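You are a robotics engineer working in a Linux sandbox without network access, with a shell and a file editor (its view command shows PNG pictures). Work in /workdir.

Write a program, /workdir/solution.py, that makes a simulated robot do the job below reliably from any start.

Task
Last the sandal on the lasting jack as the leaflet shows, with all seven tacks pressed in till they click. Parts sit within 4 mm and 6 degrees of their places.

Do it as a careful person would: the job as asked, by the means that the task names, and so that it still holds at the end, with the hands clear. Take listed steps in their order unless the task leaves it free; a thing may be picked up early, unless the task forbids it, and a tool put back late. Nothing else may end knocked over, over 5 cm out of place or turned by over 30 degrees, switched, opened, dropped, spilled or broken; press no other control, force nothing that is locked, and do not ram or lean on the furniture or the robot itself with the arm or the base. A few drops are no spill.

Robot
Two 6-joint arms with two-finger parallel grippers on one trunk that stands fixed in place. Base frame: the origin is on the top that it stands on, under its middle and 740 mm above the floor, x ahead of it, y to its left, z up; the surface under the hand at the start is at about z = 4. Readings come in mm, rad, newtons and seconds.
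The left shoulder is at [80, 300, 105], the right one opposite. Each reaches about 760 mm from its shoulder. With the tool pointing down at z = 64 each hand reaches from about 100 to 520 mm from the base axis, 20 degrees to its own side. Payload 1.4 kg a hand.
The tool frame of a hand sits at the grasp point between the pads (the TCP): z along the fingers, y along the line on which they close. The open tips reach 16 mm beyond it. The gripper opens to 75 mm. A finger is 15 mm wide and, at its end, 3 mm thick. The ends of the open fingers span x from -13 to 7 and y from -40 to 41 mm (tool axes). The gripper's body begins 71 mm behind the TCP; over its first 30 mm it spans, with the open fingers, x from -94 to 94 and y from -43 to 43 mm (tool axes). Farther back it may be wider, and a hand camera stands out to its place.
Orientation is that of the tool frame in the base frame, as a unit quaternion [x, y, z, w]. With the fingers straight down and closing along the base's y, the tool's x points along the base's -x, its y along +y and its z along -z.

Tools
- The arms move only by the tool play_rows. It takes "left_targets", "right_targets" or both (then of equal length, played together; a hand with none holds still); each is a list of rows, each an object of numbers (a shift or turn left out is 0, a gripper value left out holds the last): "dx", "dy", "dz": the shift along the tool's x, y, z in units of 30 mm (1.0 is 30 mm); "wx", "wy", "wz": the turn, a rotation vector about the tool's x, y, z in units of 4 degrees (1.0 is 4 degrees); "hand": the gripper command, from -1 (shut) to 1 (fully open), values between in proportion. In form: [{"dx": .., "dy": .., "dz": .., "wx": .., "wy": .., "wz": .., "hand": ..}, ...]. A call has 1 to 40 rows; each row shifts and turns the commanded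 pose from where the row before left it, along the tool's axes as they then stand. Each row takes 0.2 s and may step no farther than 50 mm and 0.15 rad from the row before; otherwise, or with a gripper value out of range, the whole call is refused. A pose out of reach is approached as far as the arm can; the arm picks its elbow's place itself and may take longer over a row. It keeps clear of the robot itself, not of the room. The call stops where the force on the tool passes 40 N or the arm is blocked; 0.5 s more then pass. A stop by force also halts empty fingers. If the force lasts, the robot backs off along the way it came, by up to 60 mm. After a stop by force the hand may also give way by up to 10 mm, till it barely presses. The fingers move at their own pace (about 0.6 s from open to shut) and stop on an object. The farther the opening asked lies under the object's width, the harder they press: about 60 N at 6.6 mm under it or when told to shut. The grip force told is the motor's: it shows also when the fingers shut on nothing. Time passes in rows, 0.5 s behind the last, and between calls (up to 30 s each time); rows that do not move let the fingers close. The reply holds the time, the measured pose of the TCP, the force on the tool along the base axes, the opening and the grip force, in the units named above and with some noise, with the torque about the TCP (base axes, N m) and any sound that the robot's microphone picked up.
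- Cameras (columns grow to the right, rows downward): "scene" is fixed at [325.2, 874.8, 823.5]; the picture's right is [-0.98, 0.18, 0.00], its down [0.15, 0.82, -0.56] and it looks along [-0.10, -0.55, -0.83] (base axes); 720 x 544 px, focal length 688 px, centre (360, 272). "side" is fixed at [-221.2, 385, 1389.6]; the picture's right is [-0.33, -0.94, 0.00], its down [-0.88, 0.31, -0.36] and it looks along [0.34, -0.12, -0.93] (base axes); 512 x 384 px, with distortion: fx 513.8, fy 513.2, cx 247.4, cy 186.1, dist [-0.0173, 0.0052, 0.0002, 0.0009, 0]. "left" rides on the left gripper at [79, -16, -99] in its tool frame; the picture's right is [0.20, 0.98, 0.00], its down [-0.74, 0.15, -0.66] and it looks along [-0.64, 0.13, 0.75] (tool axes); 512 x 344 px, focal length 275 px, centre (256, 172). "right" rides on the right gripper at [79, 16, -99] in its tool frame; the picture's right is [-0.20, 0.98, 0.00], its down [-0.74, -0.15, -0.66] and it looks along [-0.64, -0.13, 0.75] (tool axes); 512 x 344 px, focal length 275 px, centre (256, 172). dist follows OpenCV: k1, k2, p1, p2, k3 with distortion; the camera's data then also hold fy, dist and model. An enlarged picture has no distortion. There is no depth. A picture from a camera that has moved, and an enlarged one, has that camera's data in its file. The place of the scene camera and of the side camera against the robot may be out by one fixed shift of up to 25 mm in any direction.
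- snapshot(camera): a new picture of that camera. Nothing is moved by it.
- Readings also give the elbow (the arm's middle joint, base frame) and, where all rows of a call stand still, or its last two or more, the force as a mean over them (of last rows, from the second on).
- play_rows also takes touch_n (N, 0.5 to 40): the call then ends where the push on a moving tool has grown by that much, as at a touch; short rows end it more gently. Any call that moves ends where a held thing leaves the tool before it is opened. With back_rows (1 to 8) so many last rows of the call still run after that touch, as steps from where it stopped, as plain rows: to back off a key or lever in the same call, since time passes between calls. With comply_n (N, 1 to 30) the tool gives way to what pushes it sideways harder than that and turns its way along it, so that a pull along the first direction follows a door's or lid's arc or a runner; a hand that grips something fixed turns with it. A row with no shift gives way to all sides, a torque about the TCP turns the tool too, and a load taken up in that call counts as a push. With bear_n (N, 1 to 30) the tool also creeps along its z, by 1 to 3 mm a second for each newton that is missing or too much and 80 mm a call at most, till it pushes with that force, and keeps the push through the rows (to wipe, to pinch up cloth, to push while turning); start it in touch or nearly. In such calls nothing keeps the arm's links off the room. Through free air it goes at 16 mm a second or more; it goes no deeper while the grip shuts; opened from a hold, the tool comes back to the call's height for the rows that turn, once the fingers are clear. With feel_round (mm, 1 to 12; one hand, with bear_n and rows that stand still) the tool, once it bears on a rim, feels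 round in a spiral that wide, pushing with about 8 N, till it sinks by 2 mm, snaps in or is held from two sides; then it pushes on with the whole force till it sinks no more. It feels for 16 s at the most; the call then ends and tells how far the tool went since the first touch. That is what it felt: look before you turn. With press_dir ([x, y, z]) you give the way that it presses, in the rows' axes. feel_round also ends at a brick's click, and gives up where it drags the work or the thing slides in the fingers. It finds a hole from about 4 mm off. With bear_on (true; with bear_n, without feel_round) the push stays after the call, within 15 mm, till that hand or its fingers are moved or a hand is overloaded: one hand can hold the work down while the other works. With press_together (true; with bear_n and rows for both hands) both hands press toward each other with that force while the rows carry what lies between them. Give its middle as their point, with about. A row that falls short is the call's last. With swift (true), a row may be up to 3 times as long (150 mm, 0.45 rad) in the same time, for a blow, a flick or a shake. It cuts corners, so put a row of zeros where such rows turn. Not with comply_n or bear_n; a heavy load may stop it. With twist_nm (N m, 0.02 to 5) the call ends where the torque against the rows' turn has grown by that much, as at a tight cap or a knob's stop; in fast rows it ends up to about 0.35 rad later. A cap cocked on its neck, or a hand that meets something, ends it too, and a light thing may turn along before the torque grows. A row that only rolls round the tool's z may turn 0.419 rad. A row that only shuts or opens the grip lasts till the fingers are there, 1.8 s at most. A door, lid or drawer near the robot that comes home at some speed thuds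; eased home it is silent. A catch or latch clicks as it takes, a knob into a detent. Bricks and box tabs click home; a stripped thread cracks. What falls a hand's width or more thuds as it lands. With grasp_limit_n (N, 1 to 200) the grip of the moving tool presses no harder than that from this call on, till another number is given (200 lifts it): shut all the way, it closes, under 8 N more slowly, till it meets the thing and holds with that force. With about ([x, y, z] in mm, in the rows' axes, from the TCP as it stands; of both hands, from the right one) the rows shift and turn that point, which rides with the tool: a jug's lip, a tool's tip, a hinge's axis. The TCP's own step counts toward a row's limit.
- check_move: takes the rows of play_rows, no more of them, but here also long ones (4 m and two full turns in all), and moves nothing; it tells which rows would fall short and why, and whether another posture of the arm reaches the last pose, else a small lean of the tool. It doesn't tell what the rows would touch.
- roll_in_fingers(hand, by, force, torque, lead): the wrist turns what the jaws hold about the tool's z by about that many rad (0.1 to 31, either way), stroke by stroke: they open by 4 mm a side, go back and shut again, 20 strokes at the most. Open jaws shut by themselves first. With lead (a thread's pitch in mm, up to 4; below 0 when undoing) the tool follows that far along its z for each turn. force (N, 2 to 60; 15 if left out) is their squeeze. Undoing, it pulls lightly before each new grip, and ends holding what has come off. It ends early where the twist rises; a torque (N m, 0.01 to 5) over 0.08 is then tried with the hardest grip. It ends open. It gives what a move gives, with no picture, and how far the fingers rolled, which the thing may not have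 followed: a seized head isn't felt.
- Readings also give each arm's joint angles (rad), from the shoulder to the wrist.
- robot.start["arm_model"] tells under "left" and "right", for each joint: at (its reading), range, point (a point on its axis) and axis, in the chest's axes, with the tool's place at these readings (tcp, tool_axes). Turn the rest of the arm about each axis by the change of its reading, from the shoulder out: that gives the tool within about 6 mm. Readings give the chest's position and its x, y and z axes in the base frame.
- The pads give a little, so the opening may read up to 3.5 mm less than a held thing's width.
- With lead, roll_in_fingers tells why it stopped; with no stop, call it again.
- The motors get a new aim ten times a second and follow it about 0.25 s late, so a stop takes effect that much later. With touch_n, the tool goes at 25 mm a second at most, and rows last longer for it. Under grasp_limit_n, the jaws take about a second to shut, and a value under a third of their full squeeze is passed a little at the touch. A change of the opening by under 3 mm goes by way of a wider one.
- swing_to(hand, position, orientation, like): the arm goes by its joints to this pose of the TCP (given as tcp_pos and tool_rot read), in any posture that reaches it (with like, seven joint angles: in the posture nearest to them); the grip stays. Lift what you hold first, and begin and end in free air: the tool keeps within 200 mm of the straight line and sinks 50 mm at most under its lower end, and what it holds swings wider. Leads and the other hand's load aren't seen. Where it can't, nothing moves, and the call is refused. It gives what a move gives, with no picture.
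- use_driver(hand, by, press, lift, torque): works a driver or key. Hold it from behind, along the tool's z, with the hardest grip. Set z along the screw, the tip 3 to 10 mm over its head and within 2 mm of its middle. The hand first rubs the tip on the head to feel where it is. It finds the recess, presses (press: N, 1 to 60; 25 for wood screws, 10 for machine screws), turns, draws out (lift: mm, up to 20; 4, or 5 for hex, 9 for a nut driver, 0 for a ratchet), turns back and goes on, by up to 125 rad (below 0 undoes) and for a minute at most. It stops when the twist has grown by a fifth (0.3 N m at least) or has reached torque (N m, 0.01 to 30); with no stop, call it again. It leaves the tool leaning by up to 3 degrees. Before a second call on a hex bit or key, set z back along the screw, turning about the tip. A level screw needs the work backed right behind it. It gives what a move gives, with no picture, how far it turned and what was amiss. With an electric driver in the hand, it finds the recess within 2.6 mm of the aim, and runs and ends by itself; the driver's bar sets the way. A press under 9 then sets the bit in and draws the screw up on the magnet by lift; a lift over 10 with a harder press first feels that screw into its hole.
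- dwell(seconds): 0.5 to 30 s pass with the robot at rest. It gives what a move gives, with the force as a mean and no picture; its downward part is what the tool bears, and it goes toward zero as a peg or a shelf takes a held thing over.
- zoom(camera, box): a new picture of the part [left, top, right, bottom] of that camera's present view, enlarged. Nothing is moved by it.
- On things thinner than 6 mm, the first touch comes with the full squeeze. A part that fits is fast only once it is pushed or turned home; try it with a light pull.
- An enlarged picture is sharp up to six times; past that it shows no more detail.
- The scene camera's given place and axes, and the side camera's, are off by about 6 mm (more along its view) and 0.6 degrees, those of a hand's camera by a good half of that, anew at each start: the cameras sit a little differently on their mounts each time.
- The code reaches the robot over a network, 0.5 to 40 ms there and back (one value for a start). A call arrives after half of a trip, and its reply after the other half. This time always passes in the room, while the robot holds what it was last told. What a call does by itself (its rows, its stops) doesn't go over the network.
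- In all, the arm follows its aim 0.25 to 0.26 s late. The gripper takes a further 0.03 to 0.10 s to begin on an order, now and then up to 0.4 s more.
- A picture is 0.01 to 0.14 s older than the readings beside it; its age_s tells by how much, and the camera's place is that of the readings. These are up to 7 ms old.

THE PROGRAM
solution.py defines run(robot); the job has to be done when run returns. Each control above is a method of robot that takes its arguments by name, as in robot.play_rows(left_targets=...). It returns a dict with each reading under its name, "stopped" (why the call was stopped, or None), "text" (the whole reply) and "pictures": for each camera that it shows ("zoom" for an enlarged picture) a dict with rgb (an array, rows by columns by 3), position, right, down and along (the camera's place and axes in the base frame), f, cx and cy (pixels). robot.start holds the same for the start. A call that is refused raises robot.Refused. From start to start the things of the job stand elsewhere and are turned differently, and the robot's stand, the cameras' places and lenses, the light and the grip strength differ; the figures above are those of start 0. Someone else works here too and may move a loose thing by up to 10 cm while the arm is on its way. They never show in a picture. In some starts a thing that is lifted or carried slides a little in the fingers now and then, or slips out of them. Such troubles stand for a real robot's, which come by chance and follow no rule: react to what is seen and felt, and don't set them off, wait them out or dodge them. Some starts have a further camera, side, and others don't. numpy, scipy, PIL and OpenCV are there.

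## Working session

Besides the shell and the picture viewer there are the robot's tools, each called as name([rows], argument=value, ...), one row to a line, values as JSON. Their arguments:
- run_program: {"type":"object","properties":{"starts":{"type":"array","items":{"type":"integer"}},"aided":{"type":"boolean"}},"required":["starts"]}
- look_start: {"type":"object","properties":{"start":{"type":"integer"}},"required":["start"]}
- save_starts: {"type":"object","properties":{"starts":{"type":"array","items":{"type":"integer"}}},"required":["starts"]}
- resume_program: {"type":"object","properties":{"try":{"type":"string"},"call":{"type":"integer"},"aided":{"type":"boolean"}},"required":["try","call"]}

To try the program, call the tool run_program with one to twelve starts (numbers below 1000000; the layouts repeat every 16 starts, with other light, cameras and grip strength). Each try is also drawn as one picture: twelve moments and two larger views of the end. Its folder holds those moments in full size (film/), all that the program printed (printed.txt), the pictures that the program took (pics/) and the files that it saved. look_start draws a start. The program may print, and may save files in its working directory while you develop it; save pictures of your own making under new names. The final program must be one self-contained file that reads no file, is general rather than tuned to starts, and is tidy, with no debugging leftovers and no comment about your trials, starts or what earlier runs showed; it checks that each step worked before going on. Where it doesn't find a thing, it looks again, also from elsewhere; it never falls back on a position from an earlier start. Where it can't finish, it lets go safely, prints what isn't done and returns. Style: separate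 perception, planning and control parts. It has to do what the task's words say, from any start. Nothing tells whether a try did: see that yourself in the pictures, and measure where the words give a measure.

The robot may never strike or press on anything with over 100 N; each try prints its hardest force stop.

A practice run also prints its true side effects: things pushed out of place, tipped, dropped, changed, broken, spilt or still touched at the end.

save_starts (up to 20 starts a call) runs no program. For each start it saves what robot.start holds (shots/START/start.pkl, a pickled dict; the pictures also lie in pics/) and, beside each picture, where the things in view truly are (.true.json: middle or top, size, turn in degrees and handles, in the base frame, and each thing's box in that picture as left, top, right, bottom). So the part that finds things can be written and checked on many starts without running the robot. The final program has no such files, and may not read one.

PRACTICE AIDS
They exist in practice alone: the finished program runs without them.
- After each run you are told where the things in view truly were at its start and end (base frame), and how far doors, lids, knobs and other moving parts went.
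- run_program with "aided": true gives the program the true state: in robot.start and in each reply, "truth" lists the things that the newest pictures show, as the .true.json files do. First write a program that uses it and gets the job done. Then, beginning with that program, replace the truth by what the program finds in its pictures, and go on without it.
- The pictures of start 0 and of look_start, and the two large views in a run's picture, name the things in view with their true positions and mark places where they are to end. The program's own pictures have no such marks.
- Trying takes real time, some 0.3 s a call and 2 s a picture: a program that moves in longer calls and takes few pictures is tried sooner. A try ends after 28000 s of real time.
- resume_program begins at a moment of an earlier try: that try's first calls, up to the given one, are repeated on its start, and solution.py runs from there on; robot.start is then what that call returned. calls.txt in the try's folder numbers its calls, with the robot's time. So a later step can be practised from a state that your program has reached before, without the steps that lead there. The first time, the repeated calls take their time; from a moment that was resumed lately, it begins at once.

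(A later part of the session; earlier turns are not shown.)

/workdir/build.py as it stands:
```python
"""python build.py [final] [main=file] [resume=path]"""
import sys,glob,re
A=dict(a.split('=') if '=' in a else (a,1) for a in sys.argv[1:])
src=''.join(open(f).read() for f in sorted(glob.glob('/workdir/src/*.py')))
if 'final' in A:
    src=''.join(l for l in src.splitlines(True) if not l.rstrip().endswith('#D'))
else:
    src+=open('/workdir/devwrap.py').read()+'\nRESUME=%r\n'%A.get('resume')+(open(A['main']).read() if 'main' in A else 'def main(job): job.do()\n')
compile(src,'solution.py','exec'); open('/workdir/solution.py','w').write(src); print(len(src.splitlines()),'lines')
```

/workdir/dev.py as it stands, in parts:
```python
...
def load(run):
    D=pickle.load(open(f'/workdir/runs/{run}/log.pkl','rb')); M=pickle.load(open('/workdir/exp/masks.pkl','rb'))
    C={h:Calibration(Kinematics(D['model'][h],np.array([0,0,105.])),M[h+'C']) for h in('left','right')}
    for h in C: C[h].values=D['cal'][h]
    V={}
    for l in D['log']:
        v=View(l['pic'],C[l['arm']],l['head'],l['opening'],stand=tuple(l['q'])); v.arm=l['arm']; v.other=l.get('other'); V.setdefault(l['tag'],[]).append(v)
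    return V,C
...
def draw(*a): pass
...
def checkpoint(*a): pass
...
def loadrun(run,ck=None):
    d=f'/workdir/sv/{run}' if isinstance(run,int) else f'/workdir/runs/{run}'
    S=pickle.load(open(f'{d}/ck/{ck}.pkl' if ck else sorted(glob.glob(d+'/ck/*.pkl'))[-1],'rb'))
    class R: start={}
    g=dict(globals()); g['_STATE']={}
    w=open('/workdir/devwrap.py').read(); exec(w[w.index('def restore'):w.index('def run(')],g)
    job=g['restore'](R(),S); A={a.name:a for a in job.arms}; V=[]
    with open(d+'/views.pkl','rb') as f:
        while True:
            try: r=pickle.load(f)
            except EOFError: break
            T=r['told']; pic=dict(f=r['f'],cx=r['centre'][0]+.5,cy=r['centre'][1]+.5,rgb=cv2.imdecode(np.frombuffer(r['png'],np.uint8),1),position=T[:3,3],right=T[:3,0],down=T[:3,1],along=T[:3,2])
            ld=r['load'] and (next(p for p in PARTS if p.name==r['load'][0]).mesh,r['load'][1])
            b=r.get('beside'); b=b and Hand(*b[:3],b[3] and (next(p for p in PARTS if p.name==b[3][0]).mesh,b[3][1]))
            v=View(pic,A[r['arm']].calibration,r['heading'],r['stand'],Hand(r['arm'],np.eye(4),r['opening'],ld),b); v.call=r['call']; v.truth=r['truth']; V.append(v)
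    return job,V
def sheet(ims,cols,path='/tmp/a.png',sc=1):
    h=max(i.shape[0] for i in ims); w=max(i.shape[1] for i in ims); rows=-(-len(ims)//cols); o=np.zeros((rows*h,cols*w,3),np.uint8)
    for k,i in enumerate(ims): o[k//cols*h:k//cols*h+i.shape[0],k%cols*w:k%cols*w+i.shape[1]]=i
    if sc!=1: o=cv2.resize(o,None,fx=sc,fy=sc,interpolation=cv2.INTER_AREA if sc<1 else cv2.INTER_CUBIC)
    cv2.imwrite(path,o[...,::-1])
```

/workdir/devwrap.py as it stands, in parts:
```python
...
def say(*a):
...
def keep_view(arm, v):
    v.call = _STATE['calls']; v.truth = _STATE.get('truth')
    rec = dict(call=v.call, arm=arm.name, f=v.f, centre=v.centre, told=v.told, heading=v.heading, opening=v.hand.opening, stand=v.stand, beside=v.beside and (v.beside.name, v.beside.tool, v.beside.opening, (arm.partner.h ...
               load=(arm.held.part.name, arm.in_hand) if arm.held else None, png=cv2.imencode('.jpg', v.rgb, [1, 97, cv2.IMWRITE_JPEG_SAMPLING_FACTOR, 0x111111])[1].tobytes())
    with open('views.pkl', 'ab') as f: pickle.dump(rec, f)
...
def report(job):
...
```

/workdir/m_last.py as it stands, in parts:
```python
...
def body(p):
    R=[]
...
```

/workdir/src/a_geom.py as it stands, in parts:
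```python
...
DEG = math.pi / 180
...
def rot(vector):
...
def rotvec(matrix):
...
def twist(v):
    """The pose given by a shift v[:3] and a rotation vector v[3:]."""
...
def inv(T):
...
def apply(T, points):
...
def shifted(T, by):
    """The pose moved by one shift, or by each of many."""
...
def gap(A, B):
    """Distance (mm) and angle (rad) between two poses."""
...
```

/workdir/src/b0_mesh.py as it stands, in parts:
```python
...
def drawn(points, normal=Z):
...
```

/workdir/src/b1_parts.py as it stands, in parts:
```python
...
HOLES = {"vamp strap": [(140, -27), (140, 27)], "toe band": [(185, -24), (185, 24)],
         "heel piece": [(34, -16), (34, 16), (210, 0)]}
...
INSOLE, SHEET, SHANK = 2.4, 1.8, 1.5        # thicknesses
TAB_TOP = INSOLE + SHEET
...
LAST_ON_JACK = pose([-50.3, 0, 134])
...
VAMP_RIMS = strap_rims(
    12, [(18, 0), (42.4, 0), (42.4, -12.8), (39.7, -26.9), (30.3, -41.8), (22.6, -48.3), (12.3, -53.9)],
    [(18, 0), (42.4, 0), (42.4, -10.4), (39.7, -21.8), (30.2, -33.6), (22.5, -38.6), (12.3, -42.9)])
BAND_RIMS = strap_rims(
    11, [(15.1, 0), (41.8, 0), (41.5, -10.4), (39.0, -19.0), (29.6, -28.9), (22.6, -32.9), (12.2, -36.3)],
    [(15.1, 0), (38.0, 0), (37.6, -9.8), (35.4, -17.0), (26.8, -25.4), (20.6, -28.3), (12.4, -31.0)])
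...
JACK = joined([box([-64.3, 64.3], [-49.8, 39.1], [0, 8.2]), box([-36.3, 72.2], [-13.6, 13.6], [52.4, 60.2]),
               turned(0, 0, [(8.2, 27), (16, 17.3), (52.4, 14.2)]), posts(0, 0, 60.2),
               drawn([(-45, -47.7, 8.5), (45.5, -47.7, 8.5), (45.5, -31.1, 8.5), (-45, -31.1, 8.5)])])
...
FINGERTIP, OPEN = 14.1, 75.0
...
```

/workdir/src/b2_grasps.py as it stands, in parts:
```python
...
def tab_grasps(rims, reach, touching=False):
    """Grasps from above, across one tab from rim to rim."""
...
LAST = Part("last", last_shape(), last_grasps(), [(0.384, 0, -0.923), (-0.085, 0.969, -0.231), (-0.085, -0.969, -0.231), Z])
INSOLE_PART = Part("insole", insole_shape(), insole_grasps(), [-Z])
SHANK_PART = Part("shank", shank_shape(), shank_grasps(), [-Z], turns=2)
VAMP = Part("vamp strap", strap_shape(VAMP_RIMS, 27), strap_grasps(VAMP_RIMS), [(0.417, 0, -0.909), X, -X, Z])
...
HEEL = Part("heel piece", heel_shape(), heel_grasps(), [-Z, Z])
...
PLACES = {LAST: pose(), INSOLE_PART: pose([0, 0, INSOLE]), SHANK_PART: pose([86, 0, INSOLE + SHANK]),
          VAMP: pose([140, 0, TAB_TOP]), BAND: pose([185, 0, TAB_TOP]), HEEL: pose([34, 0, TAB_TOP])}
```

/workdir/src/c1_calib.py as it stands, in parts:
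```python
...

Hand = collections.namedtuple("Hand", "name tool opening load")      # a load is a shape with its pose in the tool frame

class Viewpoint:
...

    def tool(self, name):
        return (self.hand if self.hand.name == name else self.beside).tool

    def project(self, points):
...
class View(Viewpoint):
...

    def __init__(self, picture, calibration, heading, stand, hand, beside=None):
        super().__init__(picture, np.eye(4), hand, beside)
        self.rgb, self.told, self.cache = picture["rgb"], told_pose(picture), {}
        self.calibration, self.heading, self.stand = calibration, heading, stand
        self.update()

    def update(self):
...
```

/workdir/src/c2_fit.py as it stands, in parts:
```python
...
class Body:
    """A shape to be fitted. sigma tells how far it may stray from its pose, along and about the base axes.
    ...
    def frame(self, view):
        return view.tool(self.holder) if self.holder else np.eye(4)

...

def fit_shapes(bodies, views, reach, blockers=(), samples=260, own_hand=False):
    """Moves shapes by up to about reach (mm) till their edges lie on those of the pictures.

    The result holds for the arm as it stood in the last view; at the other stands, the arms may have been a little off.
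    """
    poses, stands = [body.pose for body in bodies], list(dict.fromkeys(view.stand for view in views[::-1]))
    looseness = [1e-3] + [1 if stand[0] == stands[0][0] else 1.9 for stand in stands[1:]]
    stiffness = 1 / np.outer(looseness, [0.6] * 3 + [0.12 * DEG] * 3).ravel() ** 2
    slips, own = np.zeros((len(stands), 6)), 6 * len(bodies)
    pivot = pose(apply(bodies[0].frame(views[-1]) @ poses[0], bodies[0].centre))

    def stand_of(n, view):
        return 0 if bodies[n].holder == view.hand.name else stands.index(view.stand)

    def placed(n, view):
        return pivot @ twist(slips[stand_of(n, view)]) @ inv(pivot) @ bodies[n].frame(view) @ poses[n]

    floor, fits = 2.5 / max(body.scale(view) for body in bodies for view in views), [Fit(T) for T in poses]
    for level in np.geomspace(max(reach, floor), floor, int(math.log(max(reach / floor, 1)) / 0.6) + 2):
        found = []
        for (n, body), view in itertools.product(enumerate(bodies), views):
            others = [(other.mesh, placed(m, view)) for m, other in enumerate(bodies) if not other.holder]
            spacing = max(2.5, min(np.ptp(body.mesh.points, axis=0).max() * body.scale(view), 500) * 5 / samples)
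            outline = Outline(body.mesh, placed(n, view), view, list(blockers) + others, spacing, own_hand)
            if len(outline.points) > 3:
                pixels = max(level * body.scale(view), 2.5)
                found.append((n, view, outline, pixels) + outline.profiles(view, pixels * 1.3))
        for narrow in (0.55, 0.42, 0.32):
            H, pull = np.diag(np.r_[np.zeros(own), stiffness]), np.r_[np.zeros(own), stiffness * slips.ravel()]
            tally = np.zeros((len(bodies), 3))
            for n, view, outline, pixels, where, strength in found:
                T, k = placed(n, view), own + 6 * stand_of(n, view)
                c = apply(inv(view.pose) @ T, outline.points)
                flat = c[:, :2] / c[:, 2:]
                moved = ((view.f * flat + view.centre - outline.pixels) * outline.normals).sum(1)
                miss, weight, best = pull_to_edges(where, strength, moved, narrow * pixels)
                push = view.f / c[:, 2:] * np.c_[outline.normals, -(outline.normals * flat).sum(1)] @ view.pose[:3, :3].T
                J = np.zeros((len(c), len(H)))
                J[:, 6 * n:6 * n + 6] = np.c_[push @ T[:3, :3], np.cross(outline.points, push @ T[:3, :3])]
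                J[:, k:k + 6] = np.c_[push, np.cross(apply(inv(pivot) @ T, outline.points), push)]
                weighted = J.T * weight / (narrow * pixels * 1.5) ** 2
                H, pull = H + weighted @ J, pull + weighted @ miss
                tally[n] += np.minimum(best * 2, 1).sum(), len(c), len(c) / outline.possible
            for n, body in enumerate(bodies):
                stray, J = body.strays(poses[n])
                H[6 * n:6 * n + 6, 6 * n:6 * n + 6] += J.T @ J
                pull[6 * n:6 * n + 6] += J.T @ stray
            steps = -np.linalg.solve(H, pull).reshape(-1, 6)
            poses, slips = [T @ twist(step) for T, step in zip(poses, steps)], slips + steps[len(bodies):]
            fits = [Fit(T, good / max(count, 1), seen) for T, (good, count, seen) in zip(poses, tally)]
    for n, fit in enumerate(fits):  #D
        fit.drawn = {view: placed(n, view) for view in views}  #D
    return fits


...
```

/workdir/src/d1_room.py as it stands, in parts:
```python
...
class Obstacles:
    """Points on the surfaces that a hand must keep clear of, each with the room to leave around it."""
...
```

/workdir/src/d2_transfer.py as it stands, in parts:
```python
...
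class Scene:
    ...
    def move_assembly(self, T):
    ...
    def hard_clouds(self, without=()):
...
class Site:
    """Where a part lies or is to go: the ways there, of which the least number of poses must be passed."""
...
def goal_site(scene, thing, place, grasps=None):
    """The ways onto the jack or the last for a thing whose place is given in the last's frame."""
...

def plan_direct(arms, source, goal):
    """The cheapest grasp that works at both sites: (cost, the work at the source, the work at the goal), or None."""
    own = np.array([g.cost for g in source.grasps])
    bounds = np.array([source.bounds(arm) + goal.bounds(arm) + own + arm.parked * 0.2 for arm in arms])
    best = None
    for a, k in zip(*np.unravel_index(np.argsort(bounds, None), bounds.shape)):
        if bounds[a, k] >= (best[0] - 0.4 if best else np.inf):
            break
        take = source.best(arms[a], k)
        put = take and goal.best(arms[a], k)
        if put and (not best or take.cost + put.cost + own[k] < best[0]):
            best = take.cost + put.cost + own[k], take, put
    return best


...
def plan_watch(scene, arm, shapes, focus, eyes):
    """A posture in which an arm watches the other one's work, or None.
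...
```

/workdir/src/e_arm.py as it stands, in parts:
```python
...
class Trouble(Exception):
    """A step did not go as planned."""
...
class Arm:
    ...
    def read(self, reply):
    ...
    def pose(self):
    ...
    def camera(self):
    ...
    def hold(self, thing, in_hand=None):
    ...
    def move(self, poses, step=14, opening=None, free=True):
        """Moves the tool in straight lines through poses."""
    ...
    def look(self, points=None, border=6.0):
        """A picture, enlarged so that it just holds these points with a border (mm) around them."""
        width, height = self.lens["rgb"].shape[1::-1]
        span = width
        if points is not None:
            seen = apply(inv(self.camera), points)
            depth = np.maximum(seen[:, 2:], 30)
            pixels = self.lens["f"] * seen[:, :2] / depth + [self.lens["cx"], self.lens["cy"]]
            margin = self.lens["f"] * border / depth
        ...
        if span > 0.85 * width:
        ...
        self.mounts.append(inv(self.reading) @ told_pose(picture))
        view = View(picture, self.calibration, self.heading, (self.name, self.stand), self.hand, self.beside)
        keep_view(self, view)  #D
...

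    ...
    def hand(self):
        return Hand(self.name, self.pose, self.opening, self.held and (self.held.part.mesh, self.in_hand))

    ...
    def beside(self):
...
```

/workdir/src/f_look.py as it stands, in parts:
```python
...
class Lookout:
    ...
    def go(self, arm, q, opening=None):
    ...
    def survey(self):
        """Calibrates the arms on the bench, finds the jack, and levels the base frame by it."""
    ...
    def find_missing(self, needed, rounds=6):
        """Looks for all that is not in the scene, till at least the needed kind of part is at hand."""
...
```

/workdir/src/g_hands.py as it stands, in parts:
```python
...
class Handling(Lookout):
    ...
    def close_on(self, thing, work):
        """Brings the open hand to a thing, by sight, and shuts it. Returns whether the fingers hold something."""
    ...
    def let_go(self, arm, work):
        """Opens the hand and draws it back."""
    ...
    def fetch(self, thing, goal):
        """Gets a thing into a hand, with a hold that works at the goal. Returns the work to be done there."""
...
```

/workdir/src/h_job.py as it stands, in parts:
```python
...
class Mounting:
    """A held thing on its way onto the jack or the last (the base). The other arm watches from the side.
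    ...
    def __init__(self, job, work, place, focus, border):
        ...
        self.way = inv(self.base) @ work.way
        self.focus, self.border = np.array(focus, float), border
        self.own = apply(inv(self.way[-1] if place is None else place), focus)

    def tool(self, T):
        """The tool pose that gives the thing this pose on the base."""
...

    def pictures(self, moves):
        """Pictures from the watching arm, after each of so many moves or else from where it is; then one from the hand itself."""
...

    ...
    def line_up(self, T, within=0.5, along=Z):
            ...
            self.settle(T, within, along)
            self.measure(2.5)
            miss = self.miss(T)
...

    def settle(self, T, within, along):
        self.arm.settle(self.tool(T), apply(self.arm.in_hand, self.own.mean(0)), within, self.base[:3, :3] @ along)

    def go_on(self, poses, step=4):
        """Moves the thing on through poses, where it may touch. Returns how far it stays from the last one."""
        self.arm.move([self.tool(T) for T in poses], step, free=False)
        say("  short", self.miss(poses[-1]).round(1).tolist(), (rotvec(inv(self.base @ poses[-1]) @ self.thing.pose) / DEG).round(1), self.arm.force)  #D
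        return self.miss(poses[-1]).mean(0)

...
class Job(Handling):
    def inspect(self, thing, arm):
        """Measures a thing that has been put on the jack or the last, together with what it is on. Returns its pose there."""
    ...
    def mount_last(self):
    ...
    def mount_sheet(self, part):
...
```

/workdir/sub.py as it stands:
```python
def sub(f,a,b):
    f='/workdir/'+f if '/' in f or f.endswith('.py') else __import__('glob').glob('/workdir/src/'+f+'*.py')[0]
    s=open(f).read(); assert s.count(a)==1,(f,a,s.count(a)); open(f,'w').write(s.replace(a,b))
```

```bash
cd /workdir; python - <<'E'
from sub import sub
sub('c1','''"name tool opening load")      # a load is a shape with its pose in the tool frame''','''"name stand tool opening load")
Hand.__doc__ = """A hand as it stands between two moves. Its load is a shape with its pose in the tool frame."""''')
sub('c1','''    def tool(self, name):
        return (self.hand if self.hand.name == name else self.beside).tool
''','''    def hand_of(self, name):
        return self.hand if self.hand.name == name else self.beside
''')
sub('c1','''heading, stand, hand, beside=None):''','''heading, hand, beside=None):''')
sub('c1','''= calibration, heading, stand''','''= calibration, heading, hand.stand''')
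sub('e_','''self.heading, (self.name, self.stand), self.hand''','''self.heading, self.hand''')
sub('e_','''Hand(self.name, self.pose,''','''Hand(self.name, (self.name, self.stand), self.pose,''')
sub('c2','''view.tool(self.holder) if''','''view.hand_of(self.holder).tool if''')
s=open('src/c2_fit.py').read()
a=s.index('def fit_shapes('); b=s.index('    floor, fits = ')
s=s[:a]+'''def fit_shapes(bodies, views, reach, blockers=(), samples=260, own_hand=False, offsets=None):
    """Moves shapes by up to about reach (mm) till their edges lie on those of the pictures.

    The result holds for the arm as it stood in the last view; at the other stands, the arms may have been a little off.
    If offsets are given (a pose for each stand), the fit starts from them and brings them up to date.
    """
    poses, own, datum = [body.pose for body in bodies], 6 * len(bodies), views[-1].hand
    pivot = pose(apply(bodies[0].frame(views[-1]) @ poses[0], bodies[0].centre))
    holders = [body.holder for body in bodies if body.holder]
    hands = {hand.stand: hand for view in views[::-1] for hand in [view.hand] + [view.hand_of(name) for name in holders]}
    stands, slips = list(hands), np.zeros((len(hands), 6))
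    looseness = [min(0.5 + gap(hand.tool, datum.tool)[0] / 200, 1) if hand.name == datum.name else 1.9 if offsets is None else 4
                 for hand in hands.values()]
    stiffness = 1 / np.outer([1e-3] + looseness[1:], [0.6] * 3 + [0.12 * DEG] * 3).ravel() ** 2
    for k, stand in enumerate(stands):
        if k and stand in (offsets or ()):
            offset = inv(pivot) @ offsets[stand] @ pivot
            slips[k] = np.r_[offset[:3, 3], rotvec(offset)]

    def slipped(n, view):
        """The stands that bear on where a view shows a body, each with its sign."""
        holding = [(stands.index(view.hand_of(bodies[n].holder).stand), 1)] if bodies[n].holder else []
        return [(stands.index(view.stand), -1)] + holding

    def placed(n, view):
        return pivot @ twist(sum(sign * slips[k] for k, sign in slipped(n, view))) @ inv(pivot) @ bodies[n].frame(view) @ poses[n]

'''+s[b:]
open('src/c2_fit.py','w').write(s)
sub('c2','''                T, k = placed(n, view), own + 6 * stand_of(n, view)
''','''                T = placed(n, view)
''')
sub('c2','''                J[:, k:k + 6] = np.c_[push, np.cross(apply(inv(pivot) @ T, outline.points), push)]
''','''                for k, sign in slipped(n, view):
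                    J[:, own + 6 * k:own + 6 * k + 6] += sign * np.c_[push, np.cross(apply(inv(pivot) @ T, outline.points), push)]
''')
sub('c2','''    for n, fit in enumerate(fits):  #D
''','''    if offsets is not None:
        offsets.update({stand: pivot @ twist(slip) @ inv(pivot) for stand, slip in zip(stands, slips)})
    for n, fit in enumerate(fits):  #D
        fit.slips = {s: v.round(1)[:3].tolist() for s, v in zip(stands, slips)}  #D
''')
sub('devwrap.py','''beside=v.beside and (v.beside.name, v.beside.tool,''','''bstand=v.beside and v.beside.stand, beside=v.beside and (v.beside.name, v.beside.tool,''')
sub('dev.py','''b=b and Hand(*b[:3],b[3]''','''b=b and Hand(b[0],r.get('bstand') or (b[0],r['call']),b[1],b[2],b[3]''')
sub('dev.py','''r['heading'],r['stand'],Hand(r['arm'],np.eye(4)''','''r['heading'],Hand(r['arm'],r['stand'],np.eye(4)''')
E
python - <<'E'
from dev import *
job,V=loadrun('022_start2'); V={v.call:v for v in V}
L=job.arms[0]; last=L.held
own=apply(inv(LAST_ON_JACK),[(-19.5, 0, 61), (19.5, 0, 61)])
base=job.scene.jack; ih=V[61].hand.load[1]; off={}
def meas(calls,reach):
    global base,ih
    views=[V[c] for c in calls]
    b,h=fit_shapes([Body(JACK,base,[4,4,3,.012,.012,.03]),Body(LAST.mesh,ih,[4,1.5,4,.05,.15,.05],'left')],views,reach,samples=450,offsets=off)
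    base,ih=b.pose,h.pose
    T=inv(base)@views[-1].hand.tool@ih
    print(calls,'%.2f %.2f'%(b.support,h.support),(apply(T,own)-[(-19.5, 0, 61), (19.5, 0, 61)]).round(1).tolist(),(rotvec(T)/DEG).round(1),list(b.slips.values()))
meas([58,60,61],7); meas([58,60,61],2.5)
for c in (67,70,76,79,85,90,93,99,102,108): meas([58,60,61,c,c+1],2.5)
E
./lg 022 200 | sed -n 18,44p
```

```text
[58, 60, 61] 0.80 0.78 [[-2.2, -0.2, 54.5], [-2.2, 0.1, 53.6]] [-0.5  1.3  0.5] [[0.0, 0.0, 0.0], [0.8, 1.6, 4.4], [-0.1, 0.2, 0.2], [2.0, -0.1, 2.2], [0.1, -0.2, -0.3]]
[58, 60, 61] 0.81 0.81 [[-2.2, -0.1, 54.4], [-2.2, 0.2, 53.5]] [-0.6  1.3  0.5] [[0.0, 0.0, 0.0], [0.4, 1.4, 4.4], [-0.1, 0.2, 0.2], [1.7, -0.3, 1.9], [0.1, -0.2, -0.3]]
[58, 60, 61, 67, 68] 0.79 0.80 [[0.2, -0.2, 41.2], [0.2, -0.0, 41.5]] [-0.2 -0.5  0.3] [[0.0, 0.0, 0.0], [1.3, 0.4, 4.2], [-0.1, 0.2, 0.2], [0.0, 0.0, 0.0], [-0.1, 0.1, 0.1], [2.6, -1.2, 1.7], [0.1, -0.4, -0.5]]
[58, 60, 61, 70, 71] 0.79 0.78 [[0.4, -0.1, 35.8], [0.4, -0.2, 36.0]] [-0.9 -0.3 -0.1] [[0.0, 0.0, 0.0], [0.9, 0.4, 4.2], [0.1, 0.3, 0.3], [0.0, 0.0, 0.0], [-0.2, 0.0, 0.1], [2.3, -1.3, 1.7], [-0.1, -0.4, -0.6]]
[58, 60, 61, 76, 77] 0.79 0.80 [[0.9, -0.9, 40.4], [0.9, -1.1, 40.5]] [-0.7 -0.2 -0.3] [[0.0, 0.0, 0.0], [1.0, 0.7, 4.7], [0.1, 0.2, 0.1], [0.0, 0.0, 0.0], [-0.2, 0.1, 0.2], [2.4, -1.0, 2.2], [0.0, -0.4, -0.5]]
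[58, 60, 61, 79, 80] 0.79 0.79 [[1.9, -0.3, 35.8], [1.9, -0.7, 36.0]] [-0.9 -0.3 -0.5] [[0.0, 0.0, 0.0], [0.6, 1.7, 3.9], [0.1, 0.3, 0.5], [0.0, 0.0, 0.0], [-0.2, -0.0, -0.1], [2.0, -0.1, 1.5], [-0.1, -0.4, -0.7]]
[58, 60, 61, 85, 86] 0.78 0.79 [[2.7, -1.2, 39.7], [2.7, -2.3, 39.7]] [-0.8  0.1 -1.6] [[0.0, 0.0, 0.0], [0.9, 1.8, 4.1], [-0.0, 0.1, 0.3], [0.0, 0.0, 0.0], [-0.1, 0.1, 0.1], [2.3, 0.0, 1.7], [0.1, -0.3, -0.5]]
[58, 60, 61, 90, 91] 0.79 0.79 [[1.9, -0.5, 40.9], [1.9, -1.2, 40.8]] [-0.5  0.1 -1.1] [[0.0, 0.0, 0.0], [0.7, 1.6, 4.2], [-0.0, 0.2, 0.2], [0.0, 0.0, 0.0], [-0.1, 0.1, 0.1], [2.1, -0.1, 1.8], [0.1, -0.3, -0.5]]
[58, 60, 61, 93, 94] 0.79 0.79 [[3.5, 0.4, 35.4], [3.5, 0.3, 35.9]] [-0.7 -0.7 -0.2] [[0.0, 0.0, 0.0], [1.8, 0.0, 5.4], [0.1, 0.2, 0.5], [0.0, 0.0, 0.0], [-0.1, 0.1, -0.2], [3.2, -1.7, 3.1], [-0.1, -0.4, -0.7]]
[58, 60, 61, 99, 100] 0.78 0.79 [[0.5, 1.2, 39.8], [0.5, 0.3, 39.9]] [-1.9 -0.1 -1.4] [[0.0, 0.0, 0.0], [1.6, 0.5, 5.6], [0.0, 0.2, 0.4], [0.0, 0.0, 0.0], [-0.2, 0.2, 0.0], [3.0, -1.4, 3.1], [0.1, -0.4, -0.6]]
[58, 60, 61, 102, 103] 0.77 0.80 [[-1.3, 0.2, 32.3], [-1.3, -0.4, 32.2]] [-1.5  0.2 -1. ] [[0.0, 0.0, 0.0], [1.7, 0.4, 5.7], [-0.0, 0.2, 0.4], [0.0, 0.0, 0.0], [-0.1, 0.2, -0.1], [3.1, -1.5, 3.2], [0.1, -0.4, -0.7]]
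[58, 60, 61, 108, 109] 0.77 0.79 [[-1.3, 1.3, 40.8], [-1.3, 1.0, 40.9]] [-1.8 -0.2 -0.5] [[0.0, 0.0, 0.0], [1.7, 0.8, 5.6], [-0.0, 0.0, 0.5], [0.0, 0.0, 0.0], [-0.2, 0.3, -0.1], [3.1, -1.1, 3.2], [0.1, -0.3, -0.6]]
  41   86s cpu 30|   found tack [ 348. -100.    7.] [346. -94.   2.] 0.94 1.02
  41   86s cpu 30|   found tack [199. 101.   7.] [193. 103.   5.] 0.95 0.96
  41   86s cpu 31|   found tack [ 212. -109.    7.] [ 210. -103.    5.] 0.91 0.98
  41   86s cpu 31|   found tack [339. 317.   7.] [340. 308.   6.] 0.92 0.96
  41   86s cpu 32|   found tack [523. -38.   7.] [519. -39.   4.] 0.88 0.82
  41   86s cpu 32|   found tack [188. 303.   7.] [189. 298.   8.] 0.98 0.9
  41   86s cpu 32|   found tack [173. 297.  32.] [180. 291.  25.] 0.83 0.58
  41   86s cpu 33|   found tack [397. 115.  27.] [391. 116.  28.] 0.65 0.47
  41   86s cpu 33|   found tack [509. 158.  12.] [515. 157.   5.] 0.86 0.65
  41   86s cpu 34|   found tack [332. 302.  17.] [340. 307.   7.] 0.85 0.89
  45  109s cpu 35|   examined tack [515. 157.   5.] [513. 157.   5.] 0.96 0.98
  45  109s cpu 35|    THING last [428. 118.  55.] tilt 0 
  45  109s cpu 35|    THING insole [ 411. -151.   12.] tilt 3 
  45  109s cpu 35|    THING heel piece [147.  28.  15.] tilt 3 
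  45  109s cpu 35|    THING toe band [ 124. -110.   15.] tilt 13 
  45  109s cpu 35|    THING vamp strap [370.  80.  18.] tilt 81 
  45  109s cpu 35|    THING shank [ 496. -173.   -1.] tilt 177 
  45  109s cpu 35|    THING tack [346. -94.   2.] tilt 90 
  45  109s cpu 35|    THING tack [ 210. -103.    5.] tilt 89 
  45  109s cpu 35|    THING tack [193. 103.   5.] tilt 90 
  45  109s cpu 35|    THING tack [340. 308.   6.] tilt 90 
  45  109s cpu 35|    THING tack [189. 298.   8.] tilt 90 
  45  109s cpu 35|    THING tack [519. -39.   4.] tilt 89 
  45  109s cpu 35|    THING tack [513. 157.   5.] tilt 91 
  45  109s cpu 35| CHECKPOINT found
  45  109s cpu 35| PICK last left width 51.6 open 75.0 cost 0.00 [-0.01 -0.7  -0.71]
  47  117s cpu 35|   refit last 0.7 0.53 [-1.4 -0.3  0.5] [ 0.3 -1.2  0.7] [-0.2  0.1 -0. ]
```

```bash
cd /workdir; sed -n '/^class Search/,/^def find_jack/p' src/c3_search.py
```

```text
class Search:
    """A search for a part's pose near one place."""

    def __init__(self, part, middle, views, ignored=(), blockers=()):
        self.part, self.middle, self.blockers = part, middle, blockers
        self.views = best_views(views, middle, part.radius, 7)
        self.spread, self.step = max(0.45 * part.radius, 8.4), max(part.radius / 15, 1.2)
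        reach = part.radius + self.spread
        self.block = Block(pose(), (middle - reach).clip([-1e4, -1e4, -2]), middle + reach, 0.8 * self.step)
        self.votes = self.block.votes(self.views, part, ignored) if self.views else None

    def colour(self, poses):
        return self.block.at(self.votes, carried(poses, self.part.tinted)).mean(-1)

    def resting(self):
        """Likely poses among those in which the part lies still on something level."""
        part, found = self.part, []
        steps = np.arange(-self.spread, self.spread + 0.1, self.step)
        for rest in part.rests:
            level = max(self.middle[2] - part.middle(rest)[2], 0)
            heights = [0] if part is JACK_PART else np.unique(np.r_[0, np.maximum(level + self.step * np.arange(-3, 4, 1.5), 0)])
            shifts = np.stack(np.meshgrid(steps, steps, heights), -1).reshape(-1, 3)
            count = 1 if part is TACK and abs(rest[2, 2]) > 0.9 else int(2.6 * part.radius / self.step)
            for yaw in np.arange(count // (2 if part is SHANK_PART else 1)) * 2 * math.pi / count:
                T = pose(rotation=rot(Z * yaw)) @ rest
                T = shifted(T, (self.middle - apply(T, part.tinted.mean(0))) * [1, 1, 0])
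                colours = self.colour(shifted(T, shifts)) + 0.03 * (shifts[:, 2] == 0)
                best = np.argsort(-colours)[:40]
                found.append((colours[best[0]], T, shifts[best], colours[best]))
        poses = []
        for _, T, shifts, colours in sorted(found, key=lambda item: -item[0])[:36]:
            edges = np.mean([edge_scores(part.mesh, T, part.middle(T), shifts, v, self.step) for v in self.views[:3]], 0)
            poses.append(((colours + 3 * edges).max(), shifted(T, shifts[(colours + 3 * edges).argmax()])))
        return [T for _, T in sorted(poses, key=lambda item: -item[0])]

    def tumbled(self):
        """Likely poses among all, for a part that leans on something."""
        part, rng, count = self.part, np.random.default_rng(0), 2500
        poses = shifted(np.eye(4), self.middle + rng.normal(0, self.spread / 2, (count, 3)))
        poses[:, :3, :3] = Rotation.random(count, random_state=rng).as_matrix()
        to_middle = pose(-part.centre)
        scores = self.colour(poses @ to_middle)
        for k, size in enumerate(np.geomspace(0.3, 0.03, 60)):
            tried = shifted(poses, rng.normal(0, 0.6 * size * part.radius, (len(poses), 3)))
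            tried[:, :3, :3] = Rotation.from_rotvec(rng.normal(0, size, (len(poses), 3))).as_matrix() @ poses[:, :3, :3]
            tried[:, 2, 3] -= np.minimum(carried(tried @ to_middle, part.corners)[..., 2].min(1), 0)
            new = self.colour(tried @ to_middle)
            poses[new > scores], scores = tried[new > scores], np.maximum(new, scores)
            order = np.argsort(-scores)[:max(int(len(poses) * 0.955), 150)]
            poses, scores = poses[order], scores[order]
        return list(poses @ to_middle)

    def fitted(self, T, sigma, rarity=0.0):
        fit = fit_shape(self.part.mesh, T, self.views[:5], 2 * self.step, sigma, self.blockers, samples=160)
        rarity += 0.07 * (self.part is TACK and T[2, 2] < -0.9)
        fit.merit = fit.support + 0.5 * min(self.colour(fit.pose), 0.7) - 0.25 - 0.3 * max(1.6 - fit.seen, 0) - rarity
        return fit

    def best(self, expected=()):
        """The best fit; its merit is near 1 where both the edges and the colour are right."""
        if not self.views:
            return Fit(np.eye(4))
        starts = list(expected) + distinct(self.part, self.resting(), 14 if self.part is TACK else 6)
        fits = [self.fitted(T, (10, 10, 3, 0.02, 0.02, 0.3)) for T in starts]
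        if max(fit.merit for fit in fits) < 0.9 and self.part not in (TACK, JACK_PART):
            starts = [max(fits, key=lambda fit: fit.merit).pose] + distinct(self.part, self.tumbled(), 8)
            fits += [self.fitted(T, (10, 10, 10, 0.3, 0.3, 0.3), 0.04) for T in starts]
        return max(fits, key=lambda fit: fit.merit)


def distinct(part, poses, count):
    chosen = []
    for T in poses:
        if len(chosen) < count and all(gap(T, other @ turn)[1] > 0.3 for other in chosen for turn in part.turns):
            chosen.append(T)
    return chosen


def shade(part, T, view):
    """How far one picture shows a part's colour (1) rather than the bench's (-1) where the posed part should be."""
    points = apply(T, part.tinted)
    pixels = view.project(points)
    column, row = np.round(pixels[view.inside(pixels)]).astype(int).T
    clear = ~hand_mask(view)[row, column]
    return (likeness(view, part) - likeness(view, None))[row, column][clear].sum() / (clear.sum() + 3)


def spun_like(T, other):
    """A round part's pose, turned about its own axis till it is nearest to the other pose."""
    x = T[:3, :3].T @ other[:3, 0]
    return T @ pose(rotation=rot(Z * math.atan2(x[1], x[0])))


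def squeezed(in_hand, planned):
    """Where shutting fingers leave a part: as planned, but for where it was in the plane of the pads."""
    change = in_hand @ inv(planned)
    return twist(np.r_[change[:3, 3] * [1, 0, 1], rotvec(change) * [0, 1, 0]]) @ planned


def find_jack(views):
```

```bash
cd /workdir; python - <<'E'
from sub import sub
sub('c3','''        return list(poses @ to_middle)
''','''        if part in (INSOLE_PART, SHANK_PART):
            poses[poses[:, 2, 2] < 0] @= pose(rotation=rot(X * math.pi))
        return list(poses @ to_middle)
''')
s=open('src/h_job.py').read()
a=s.index('    def pictures('); b=s.index('    def settle(')
s=s[:a]+'''    def pictures(self, sides):
        """Pictures from the watching arm, from so many sides, and then one from the hand itself."""
        arm, watcher, views = self.arm, self.arm.partner, []
        points = np.r_[apply(self.base, self.focus), apply(self.thing.pose, self.own)]
        shapes = [(self.shape, self.base), (self.thing.part.mesh, self.thing.pose)]
        for _ in range(sides):
            if views or watcher.hand.stand not in self.offsets:
                q = plan_watch(self.scene, watcher, shapes, points, [arm.camera[:3, 3]] + [view.pose[:3, 3] for view in views])
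                if q is None:
                    break
                offset = self.offsets.get(watcher.hand.stand, np.eye(4))
                self.job.go(watcher, q, OPEN)
                self.offsets[watcher.hand.stand] = offset
            views.append(watcher.look(points, self.border))
        return views + [arm.look(points, self.border)]

    def measure(self, reach, sides=1):
        """Updates the poses of the base and of the thing in the fingers; they may be off by about reach (mm).

        Pictures from two sides are kept till the thing touches something, since one side tells little of depth.
        """
        arm, name, fresh = self.arm, self.thing.part.name, self.pictures(sides)
        self.views = fresh if sides > 1 else self.views
        for views, reach in ((self.views + fresh if sides == 1 else fresh, reach), (fresh, reach + 6)):
            loose, offsets = 1 if len(views) > 2 else reach / 8, dict(self.offsets)
            base = Body(self.shape, self.base, loose * np.array([4, 4, 3, 0.012, 0.012, 0.03]))
            held = Body(self.thing.part.mesh, arm.in_hand, loose * np.array([4, 1.5, 4, 0.05, 0.15, 0.05]), arm.name)
            base, held = fit_shapes([base, held], views, reach, samples=450, offsets=offsets)
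            say("  measured %d %.2f %.2f | %.2f %.2f" % (len(views), base.support, base.seen, held.support, held.seen), "base", (apply(inv(self.base) @ base.pose, self.focus) - self.focus).mean(0).round(1), (rotvec(inv(self.base) @ base.pose) / DEG).round(1), "held", (apply(held.pose, self.own) - apply(arm.in_hand, self.own)).mean(0).round(1), (rotvec(held.pose @ inv(arm.in_hand)) / DEG).round(1), base.slips.get(arm.partner.hand.stand))  #D
            for view in fresh:  #D
                draw("m", view, [(self.shape, base.drawn[view]), (self.thing.part.mesh, held.drawn[view])])  #D
            if min(base.support, held.support) > 0.6:
                break
            self.views = []
        if held.support < 0.45:
            raise Trouble(f"the {name} is not held as it should be")
        if base.support < 0.45:
            raise Trouble(f"the place for the {name} is not where it was")
        self.base, self.offsets = base.pose, offsets
        arm.hold(self.thing, held.pose)
        if self.thing.part is not LAST:
            self.scene.move_assembly(base.pose)

    def come_near(self):
        self.job.reach(self.arm, self.tool(self.way[0]))
        self.measure(8, sides=2)

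    def line_up(self, T, within=0.5, along=Z):
        """Moves the thing freely to a pose, and corrects it by sight; along one direction it may be farther off."""
        self.arm.move([self.tool(T)], 8)
        for _ in range(3):
            self.settle(T, within, along)
            self.measure(3, sides=1 if self.views else 2)
            miss = self.miss(T)
            say("  lined up", miss.round(1).tolist())  #D
            if np.linalg.norm(miss - 0.7 * np.outer(miss @ along, along), axis=1).max() < 1.6 * within:
                return
        self.settle(T, within, along)

'''+s[b:]
s=s.replace('''        self.focus, self.border = np.array(focus, float), border
''','''        self.focus, self.border, self.views, self.offsets = np.array(focus, float), border, [], {}
''').replace('''        self.arm.move([self.tool(T) for T in poses], step, free=False)
''','''        self.arm.move([self.tool(T) for T in poses], step, free=False)
        self.views = []
''').replace('self.measure(2.5)','self.measure(3)')
s+='''
    def hang(self, thing):
        """Slides a strap or the heel piece onto the last, as far as the hold allows."""
        place = PLACES[thing.part]
        work = self.fetch(thing, goal_site(self.scene, thing, place))
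        checkpoint(self, thing.part.name + " held")  #D
        mounting = Mounting(self, work, place, [(x, y, TAB_TOP) for x, y in HOLES[thing.part.name][:2]], 45)
        say("  way", mounting.way[:, :3, 3].round(1).tolist())  #D
        mounting.come_near()
        mounting.line_up(mounting.way[1], 0.7, X)
        mounting.go_on(mounting.way[2:], 6)
        mounting.measure(3)
        self.let_go(work.arm, work)
        return self.inspect(thing, work.arm)

    def slide_home(self, thing):
        """Takes a strap or the heel piece where it hangs on the last, and slides it to its place."""
        place = PLACES[thing.part]
        plan = plan_direct(self.arms, *slide_sites(self.scene, thing, place))
        if plan is None:
            raise Trouble(f"no hand can slide the {thing.part.name} home")
        _, take, work = plan
        if not self.close_on(thing, take):
            self.let_go(take.arm, take)
            raise Trouble(f"the {thing.part.name} is not held as it should be")
        mounting = Mounting(self, work, place, [(x, y, TAB_TOP) for x, y in HOLES[thing.part.name][:2]], 45)
        mounting.measure(5, sides=2)
        for T in mounting.way[:-1]:
            mounting.go_on([shifted(T, 1.3 * Z)], 6)
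        mounting.line_up(shifted(place, 1.0 * Z))
        self.let_go(work.arm, work)
        return self.inspect(thing, work.arm)

    def mount_strap(self, part):
        thing = self.scene.thing(part)
        self.hang(thing)
        checkpoint(self, part.name + " hung")  #D
        self.slide_home(thing)
        thing.placed = True
'''
open('src/h_job.py','w').write(s)
sub('d2','''def plan_direct(''','''def slide_sites(scene, thing, place):
    """Where a strap or the heel piece hangs on the last, and its way from there to its place."""
    part, last = thing.part, scene.thing(LAST).pose
    grasps = None if part is HEEL else tab_grasps(VAMP_RIMS if part is VAMP else BAND_RIMS, SHEET, touching=True)
    along = (inv(last) @ thing.pose)[0, 3] - place[0, 3]
    way = last @ shifted(place, np.outer([1, 0.5, 0], X * along))
    hard = Obstacles(scene.hard_clouds([thing]))
    return [Site(part, [poses], hard, spares=(14, 8), grasps=grasps) for poses in (thing.pose[None], way)]


def plan_direct(''')
E
cat > exp/m4.py <<'E'
def main(job):
    if not job.scene.things:
        job.survey(); job.find_missing(LAST); report(job); checkpoint(job,'found')
    T=job.scene.thing
    if T(SHANK_PART).pose[2,2]<0: T(SHANK_PART).pose=T(SHANK_PART).pose@pose([0,0,-0.8],rot(X*math.pi))
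    if not T(LAST).placed: job.mount_last(); checkpoint(job,'last on')
    for p in (INSOLE_PART,SHANK_PART):
        if not T(p).placed: job.mount_sheet(p); checkpoint(job,p.name+' on')
    if not T(VAMP).placed: job.mount_strap(VAMP); checkpoint(job,'vamp on')
E
ls runs/022_start2/ck; python build.py main=exp/m4.py resume=/workdir/runs/022_start2/ck/0045.pkl
cat > ov <<'E'
#!/usr/bin/env python
import sys,glob,cv2,numpy as np
d=sorted(glob.glob('/workdir/runs/%s*'%(sys.argv[1] if sys.argv[1]!='-' else '[0-9]')))[-1]
if '_start' not in sys.argv[1] or True:
    ex=[x for x in glob.glob('/workdir/runs/'+sys.argv[1])]; d=ex[0] if ex else d
fs=[f for p in sys.argv[2:] for f in sorted(glob.glob(d+'/o/'+(p.zfill(4) if p.isdigit() else p)+'*'))][-9:]
print([f.split('/')[-1][:-4] for f in fs])
ims=[cv2.putText(cv2.imread(f),f.split('/')[-1][:-4],(3,14),0,0.5,(0,255,255),1) for f in fs]
cols=min(len(ims),3 if len(ims)!=4 else 2); h,w=ims[0].shape[:2]; o=np.zeros((-(-len(ims)//cols)*h,cols*w,3),np.uint8)
for k,i in enumerate(ims): o[k//cols*h:k//cols*h+h,k%cols*w:k%cols*w+w]=i
if cols==3 and len(ims)>3: o=cv2.resize(o,None,fx=.85,fy=.85,interpolation=cv2.INTER_AREA)
cv2.imwrite('/tmp/a.png',o)
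E
cat > lg <<'E'
#!/bin/bash
d=$(ls -d /workdir/runs/$1 2>/dev/null || ls -d /workdir/runs/${1:-[0-9]}* | tail -1); echo $d
cat $d/log.txt | sed 's/ cpu *[0-9]*|/|/; s/  */ /g; s/\[ /[/g; s/ \]/]/g; s/\.0\([] ,]\)/\1/g; s/\.\([] ]\)/\1/g' | cut -c1-${W:-200} | grep -v "^ File\|^ [a-z~^]\|${X:-settle\|found \|blind\|touch }" | tail -n ${2:-50}
E
```

```text
0045.pkl
0055.pkl
0109.pkl
2739 lines
```

resume_program(try="022_start2", call=45)

```text
start 2: the program ran to its end; ended at 199 s after 111 calls; force stops 0; side effects: jack last is still touched; picture: runs/023_start2/film.png
truly, at the start (base frame, mm): flat-soled last middle [423.0, 127.0, 56.0], turned -90.0 degrees; punched insole middle [413.0, -143.0, 15.0], turned -90.0 degrees; short shank middle [499.0, -163.0, 1.0], turned -156.0 degrees; pink vamp strap middle [367.0, 88.0, 17.0], turned 22.0 degrees; glitter toe band middle [125.0, -108.0, 16.0], turned 66.0 degrees; gold heel piece middle [145.0, 32.0, 14.0], turned -105.0 degrees; lasting tack middle [346.0, -87.0, 6.0], turned 18.0 degrees; lasting tack middle [210.0, -99.0, 6.0], turned 26.0 degrees; lasting tack middle [181.0, 302.0, 6.0], turned -167.0 degrees; lasting tack middle [510.0, 169.0, 6.0], turned -107.0 degrees; lasting tack middle [518.0, -29.0, 6.0], turned 117.0 degrees; lasting tack middle [189.0, 106.0, 6.0], turned 90.0 degrees; lasting tack middle [332.0, 315.0, 6.0], turned -172.0 degrees; jewel stud middle [438.0, -394.0, 22.0], turned 0.0 degrees; bent shank middle [258.0, -372.0, 35.0], turned 0.0 degrees; tall silver strap middle [470.0, -462.0, 34.0], turned 0.0 degrees
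truly, at the end (base frame, mm): flat-soled last middle [276.0, -32.0, 139.0], turned -91.0 degrees; punched insole middle [413.0, -143.0, 15.0], turned -90.0 degrees; short shank middle [499.0, -163.0, 1.0], turned -156.0 degrees; pink vamp strap middle [367.0, 88.0, 17.0], turned 22.0 degrees; glitter toe band middle [125.0, -108.0, 16.0], turned 66.0 degrees; gold heel piece middle [145.0, 32.0, 14.0], turned -105.0 degrees; lasting tack middle [346.0, -87.0, 6.0], turned 18.0 degrees; lasting tack middle [210.0, -99.0, 6.0], turned 26.0 degrees; lasting tack middle [181.0, 302.0, 6.0], turned -167.0 degrees; lasting tack middle [510.0, 169.0, 6.0], turned -107.0 degrees; lasting tack middle [518.0, -29.0, 6.0], turned 117.0 degrees; lasting tack middle [189.0, 106.0, 6.0], turned 90.0 degrees; lasting tack middle [332.0, 315.0, 6.0], turned -172.0 degrees; bent shank middle [258.0, -372.0, 35.0], turned 0.0 degrees; lasting leaflet middle [649.0, 14.0, 133.0], turned -90.0 degrees
Traceback (most recent call last):
  File "solution.py", line 2722, in run
    main(job)
    ~~~~^^^^^
  File "solution.py", line 2736, in main
    if not T(LAST).placed: job.mount_last(); checkpoint(job,'last on')
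                           ~~~~~~~~~~~~~~^^
  File "solution.py", line 2603, in mount_last
    mounting.thread(mounting.way[1], 10, 2.2)
    ~~~~~~~~~~~~~~~^^^^^^^^^^^^^^^^^^^^^^^^^^
  File "solution.py", line 2564, in thread
    raise Trouble(f"the {self.thing.part.name} does not go on")
<run_path>.Trouble: the last does not go on
```

```bash
cd /workdir; ./lg 023 70 | grep -v THING | grep 'thre\|short\|lined'; ./lg 023 70 | grep 'meas' | head -8
```

```text
 68 140s| lined up [[-0.2, -0.5, -0.2], [-0.2, -0.2, 0.1]]
 69 142s| short [[2.3, 1, 3.8], [2.3, 1, 4.2]] [0.3 -0.6 0] [0.5 0.5 -0.8]
 71 142s| threaded [[2, 0.9, 4.8], [2, 1.3, 4.8]]
 78 147s| lined up [[0.6, -0.5, 0.3], [0.6, -0.3, 0.3]]
 79 149s| short [[1.1, -0.4, 4.8], [1.1, -0.4, 5]] [0.2 -0.3 -0.1] [0.5 0.6 0.3]
 81 149s| threaded [[0.8, -0.6, 5.4], [0.8, -0.6, 5.4]]
 90 155s| lined up [[0.5, 0.7, -0.3], [0.5, 0.8, -0.1]]
 94 157s| lined up [[-0.3, 0.1, -0.6], [-0.3, 0.2, -0.4]]
 95 159s| short [[1.2, 1.2, 4.7], [1.2, 1.2, 5.1]] [0.4 -0.6 -0.1] [0.8 -0.5 -2]
 97 159s| threaded [[2.2, 2, 5.1], [2.2, 2.1, 5.5]]
 105 165s| lined up [[-0.9, 0.3, -0.5], [-0.9, -0.3, -0.8]]
 112 169s| lined up [[-0.6, -0.7, 0.9], [-0.6, -0.5, 0.9]]
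 117 172s| lined up [[0.1, 0.5, -0], [0.1, 0.7, -0.3]]
 118 173s| short [[-0.3, 0.3, 5.2], [-0.3, 0.3, 5.4]] [0.4 -0.3 0] [0.6 -0.9 -1.6]
 120 173s| threaded [[0.7, 2, 4.9], [0.7, 2, 5]]
 133 183s| lined up [[-0.1, -0.3, -0.4], [-0.1, -0.6, -0.5]]
 134 185s| short [[1.3, 0.7, 4.9], [1.3, 0.9, 5.1]] [0.1 -0.3 0.3] [1.3 -0.3 -1.2]
 136 185s| threaded [[0.4, 1.6, 5.2], [0.4, 1.9, 5.6]]
 141 189s| lined up [[-0.4, 0.4, 0], [-0.4, 0.3, -0.3]]
 142 190s| short [[-1.5, 0.4, 1.6], [-1.5, 0.5, 1.5]] [-0.2 0.1 0.2] [1.1 0.2 -3.9]
 144 190s| threaded [[-3.1, 0.5, 1.7], [-3.1, 0.8, 1.4]]
 150 196s| lined up [[0.8, 0, 0.7], [0.8, -0.3, 0.9]]
 153 198s| lined up [[0.1, 0.1, 0.2], [0.1, -0, 0.3]]
 154 199s| short [[1.2, 1.4, 4.9], [1.2, 1.5, 5.1]] [0.4 -0.3 0.1] [1.7 0.8 -0.6]
 156 199s| threaded [[1.9, 0.6, 5], [1.9, 0.8, 5.4]]
 62 136s| measured 3 0.79 1.58 | 0.82 1.63 base [0.8 0.3 2.8] [0.4 -0.4 -0.2] held [0.1 0.1 -0.1] [-0.1 0.1 -0.1] [1, 0.4, 4.2]
 68 140s| measured 5 0.78 2.21 | 0.82 2.78 base [-0 -0.1 -0.5] [0 -0 0.1] held [0.1 0 -0] [-0.1 -0.1 -0] [0.7, 0.6, 3.7]
 71 142s| measured 2 0.75 0.64 | 0.86 1.13 base [0.3 0.7 0.8] [-0.1 -0.5 -0.4] held [-0.9 0.8 -1.3] [-0.5 0.2 0.4] [1, 0.3, 4.5]
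 78 147s| measured 3 0.79 1.45 | 0.86 1.60 base [-0.3 0.7 0] [-0.4 -0.4 -0] held [-0.1 -0 0.1] [-0 -0.1 -0] [0.4, 0.2, 6.1]
 81 149s| measured 2 0.82 0.82 | 0.85 1.15 base [0.6 0.4 -0.3] [0.1 -0.4 0] held [-0.2 0.1 -0.2] [-0.1 -0.1 0.1] [0.8, -0.4, 5.9]
 90 155s| measured 3 0.79 1.50 | 0.87 1.63 base [-0.4 -0.2 0.4] [-0 0.1 0.1] held [-0.1 -0 -0] [0 -0.1 -0.1] [2.1, 0.3, 4.4]
 94 157s| measured 5 0.78 2.18 | 0.87 2.79 base [0.2 -0 0.2] [0.2 0 -0] held [-0 0.1 0.1] [-0.1 -0 0.1] [2, 0.1, 4.6]
 97 159s| measured 2 0.75 0.68 | 0.86 1.16 base [0.5 -0.6 -0] [0.1 -0.2 -0] held [-0.4 0.2 -0.3] [-0.3 -0.3 -0] [1.3, -0.4, 4.6]
```

```bash
cd /workdir; python - <<'E'
from sub import sub
sub('b1','LAST_ON_JACK = pose([-50.3, 0, 134])','LAST_ON_JACK = pose([-52.5, 0, 134])')
sub('h_','miss[:, 2].max() < 2 and','miss[:, 2].max() < 2.6 and')
E
ls runs/023_start2/ck; python build.py main=exp/m4.py resume=/workdir/runs/022_start2/ck/0055.pkl
```

```text
0056.pkl
0156.pkl
2739 lines
```

resume_program(try="022_start2", call=55)

```text
start 2: the program ran to its end; ended at 136 s after 6 calls; force stops 0; side effects: jack last is still touched; picture: runs/024_start2/film.png
truly, at the start (base frame, mm): flat-soled last middle [423.0, 127.0, 56.0], turned -90.0 degrees; punched insole middle [413.0, -143.0, 15.0], turned -90.0 degrees; short shank middle [499.0, -163.0, 1.0], turned -156.0 degrees; pink vamp strap middle [367.0, 88.0, 17.0], turned 22.0 degrees; glitter toe band middle [125.0, -108.0, 16.0], turned 66.0 degrees; gold heel piece middle [145.0, 32.0, 14.0], turned -105.0 degrees; lasting tack middle [346.0, -87.0, 6.0], turned 18.0 degrees; lasting tack middle [210.0, -99.0, 6.0], turned 26.0 degrees; lasting tack middle [181.0, 302.0, 6.0], turned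 -167.0 degrees; lasting tack middle [510.0, 169.0, 6.0], turned -107.0 degrees; lasting tack middle [518.0, -29.0, 6.0], turned 117.0 degrees; lasting tack middle [189.0, 106.0, 6.0], turned 90.0 degrees; lasting tack middle [332.0, 315.0, 6.0], turned -172.0 degrees; jewel stud middle [438.0, -394.0, 22.0], turned 0.0 degrees; bent shank middle [258.0, -372.0, 35.0], turned 0.0 degrees; tall silver strap middle [470.0, -462.0, 34.0], turned 0.0 degrees
truly, at the end (base frame, mm): flat-soled last middle [286.0, -26.0, 111.0], turned -90.0 degrees; punched insole middle [413.0, -143.0, 15.0], turned -90.0 degrees; short shank middle [499.0, -163.0, 1.0], turned -156.0 degrees; pink vamp strap middle [367.0, 88.0, 17.0], turned 22.0 degrees; glitter toe band middle [125.0, -108.0, 16.0], turned 66.0 degrees; gold heel piece middle [145.0, 32.0, 14.0], turned -105.0 degrees; lasting tack middle [346.0, -87.0, 6.0], turned 18.0 degrees; lasting tack middle [210.0, -99.0, 6.0], turned 26.0 degrees; lasting tack middle [181.0, 302.0, 6.0], turned -167.0 degrees; lasting tack middle [510.0, 169.0, 6.0], turned -107.0 degrees; lasting tack middle [518.0, -29.0, 6.0], turned 117.0 degrees; lasting tack middle [189.0, 106.0, 6.0], turned 90.0 degrees; lasting tack middle [332.0, 315.0, 6.0], turned -172.0 degrees; bent shank middle [258.0, -372.0, 35.0], turned 0.0 degrees; lasting leaflet middle [649.0, 14.0, 133.0], turned -90.0 degrees; left footbed middle [311.0, -454.0, 33.0], turned 0.0 degrees
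 call last):
  File "solution.py", line 2722, in run
    main(job)
    ~~~~^^^^^
  File "solution.py", line 2736, in main
    if not T(LAST).placed: job.mount_last(); checkpoint(job,'last on')
                           ~~~~~~~~~~~~~~^^
  File "solution.py", line 2602, in mount_last
    mounting.come_near()
    ~~~~~~~~~~~~~~~~~~^^
  File "solution.py", line 2529, in come_near
    self.measure(8, sides=2)
    ~~~~~~~~~~~~^^^^^^^^^^^^
  File "solution.py", line 2519, in measure
    raise Trouble(f"the {name} is not held as it should be")
<run_path>.Trouble: the last is not held as it should be
```

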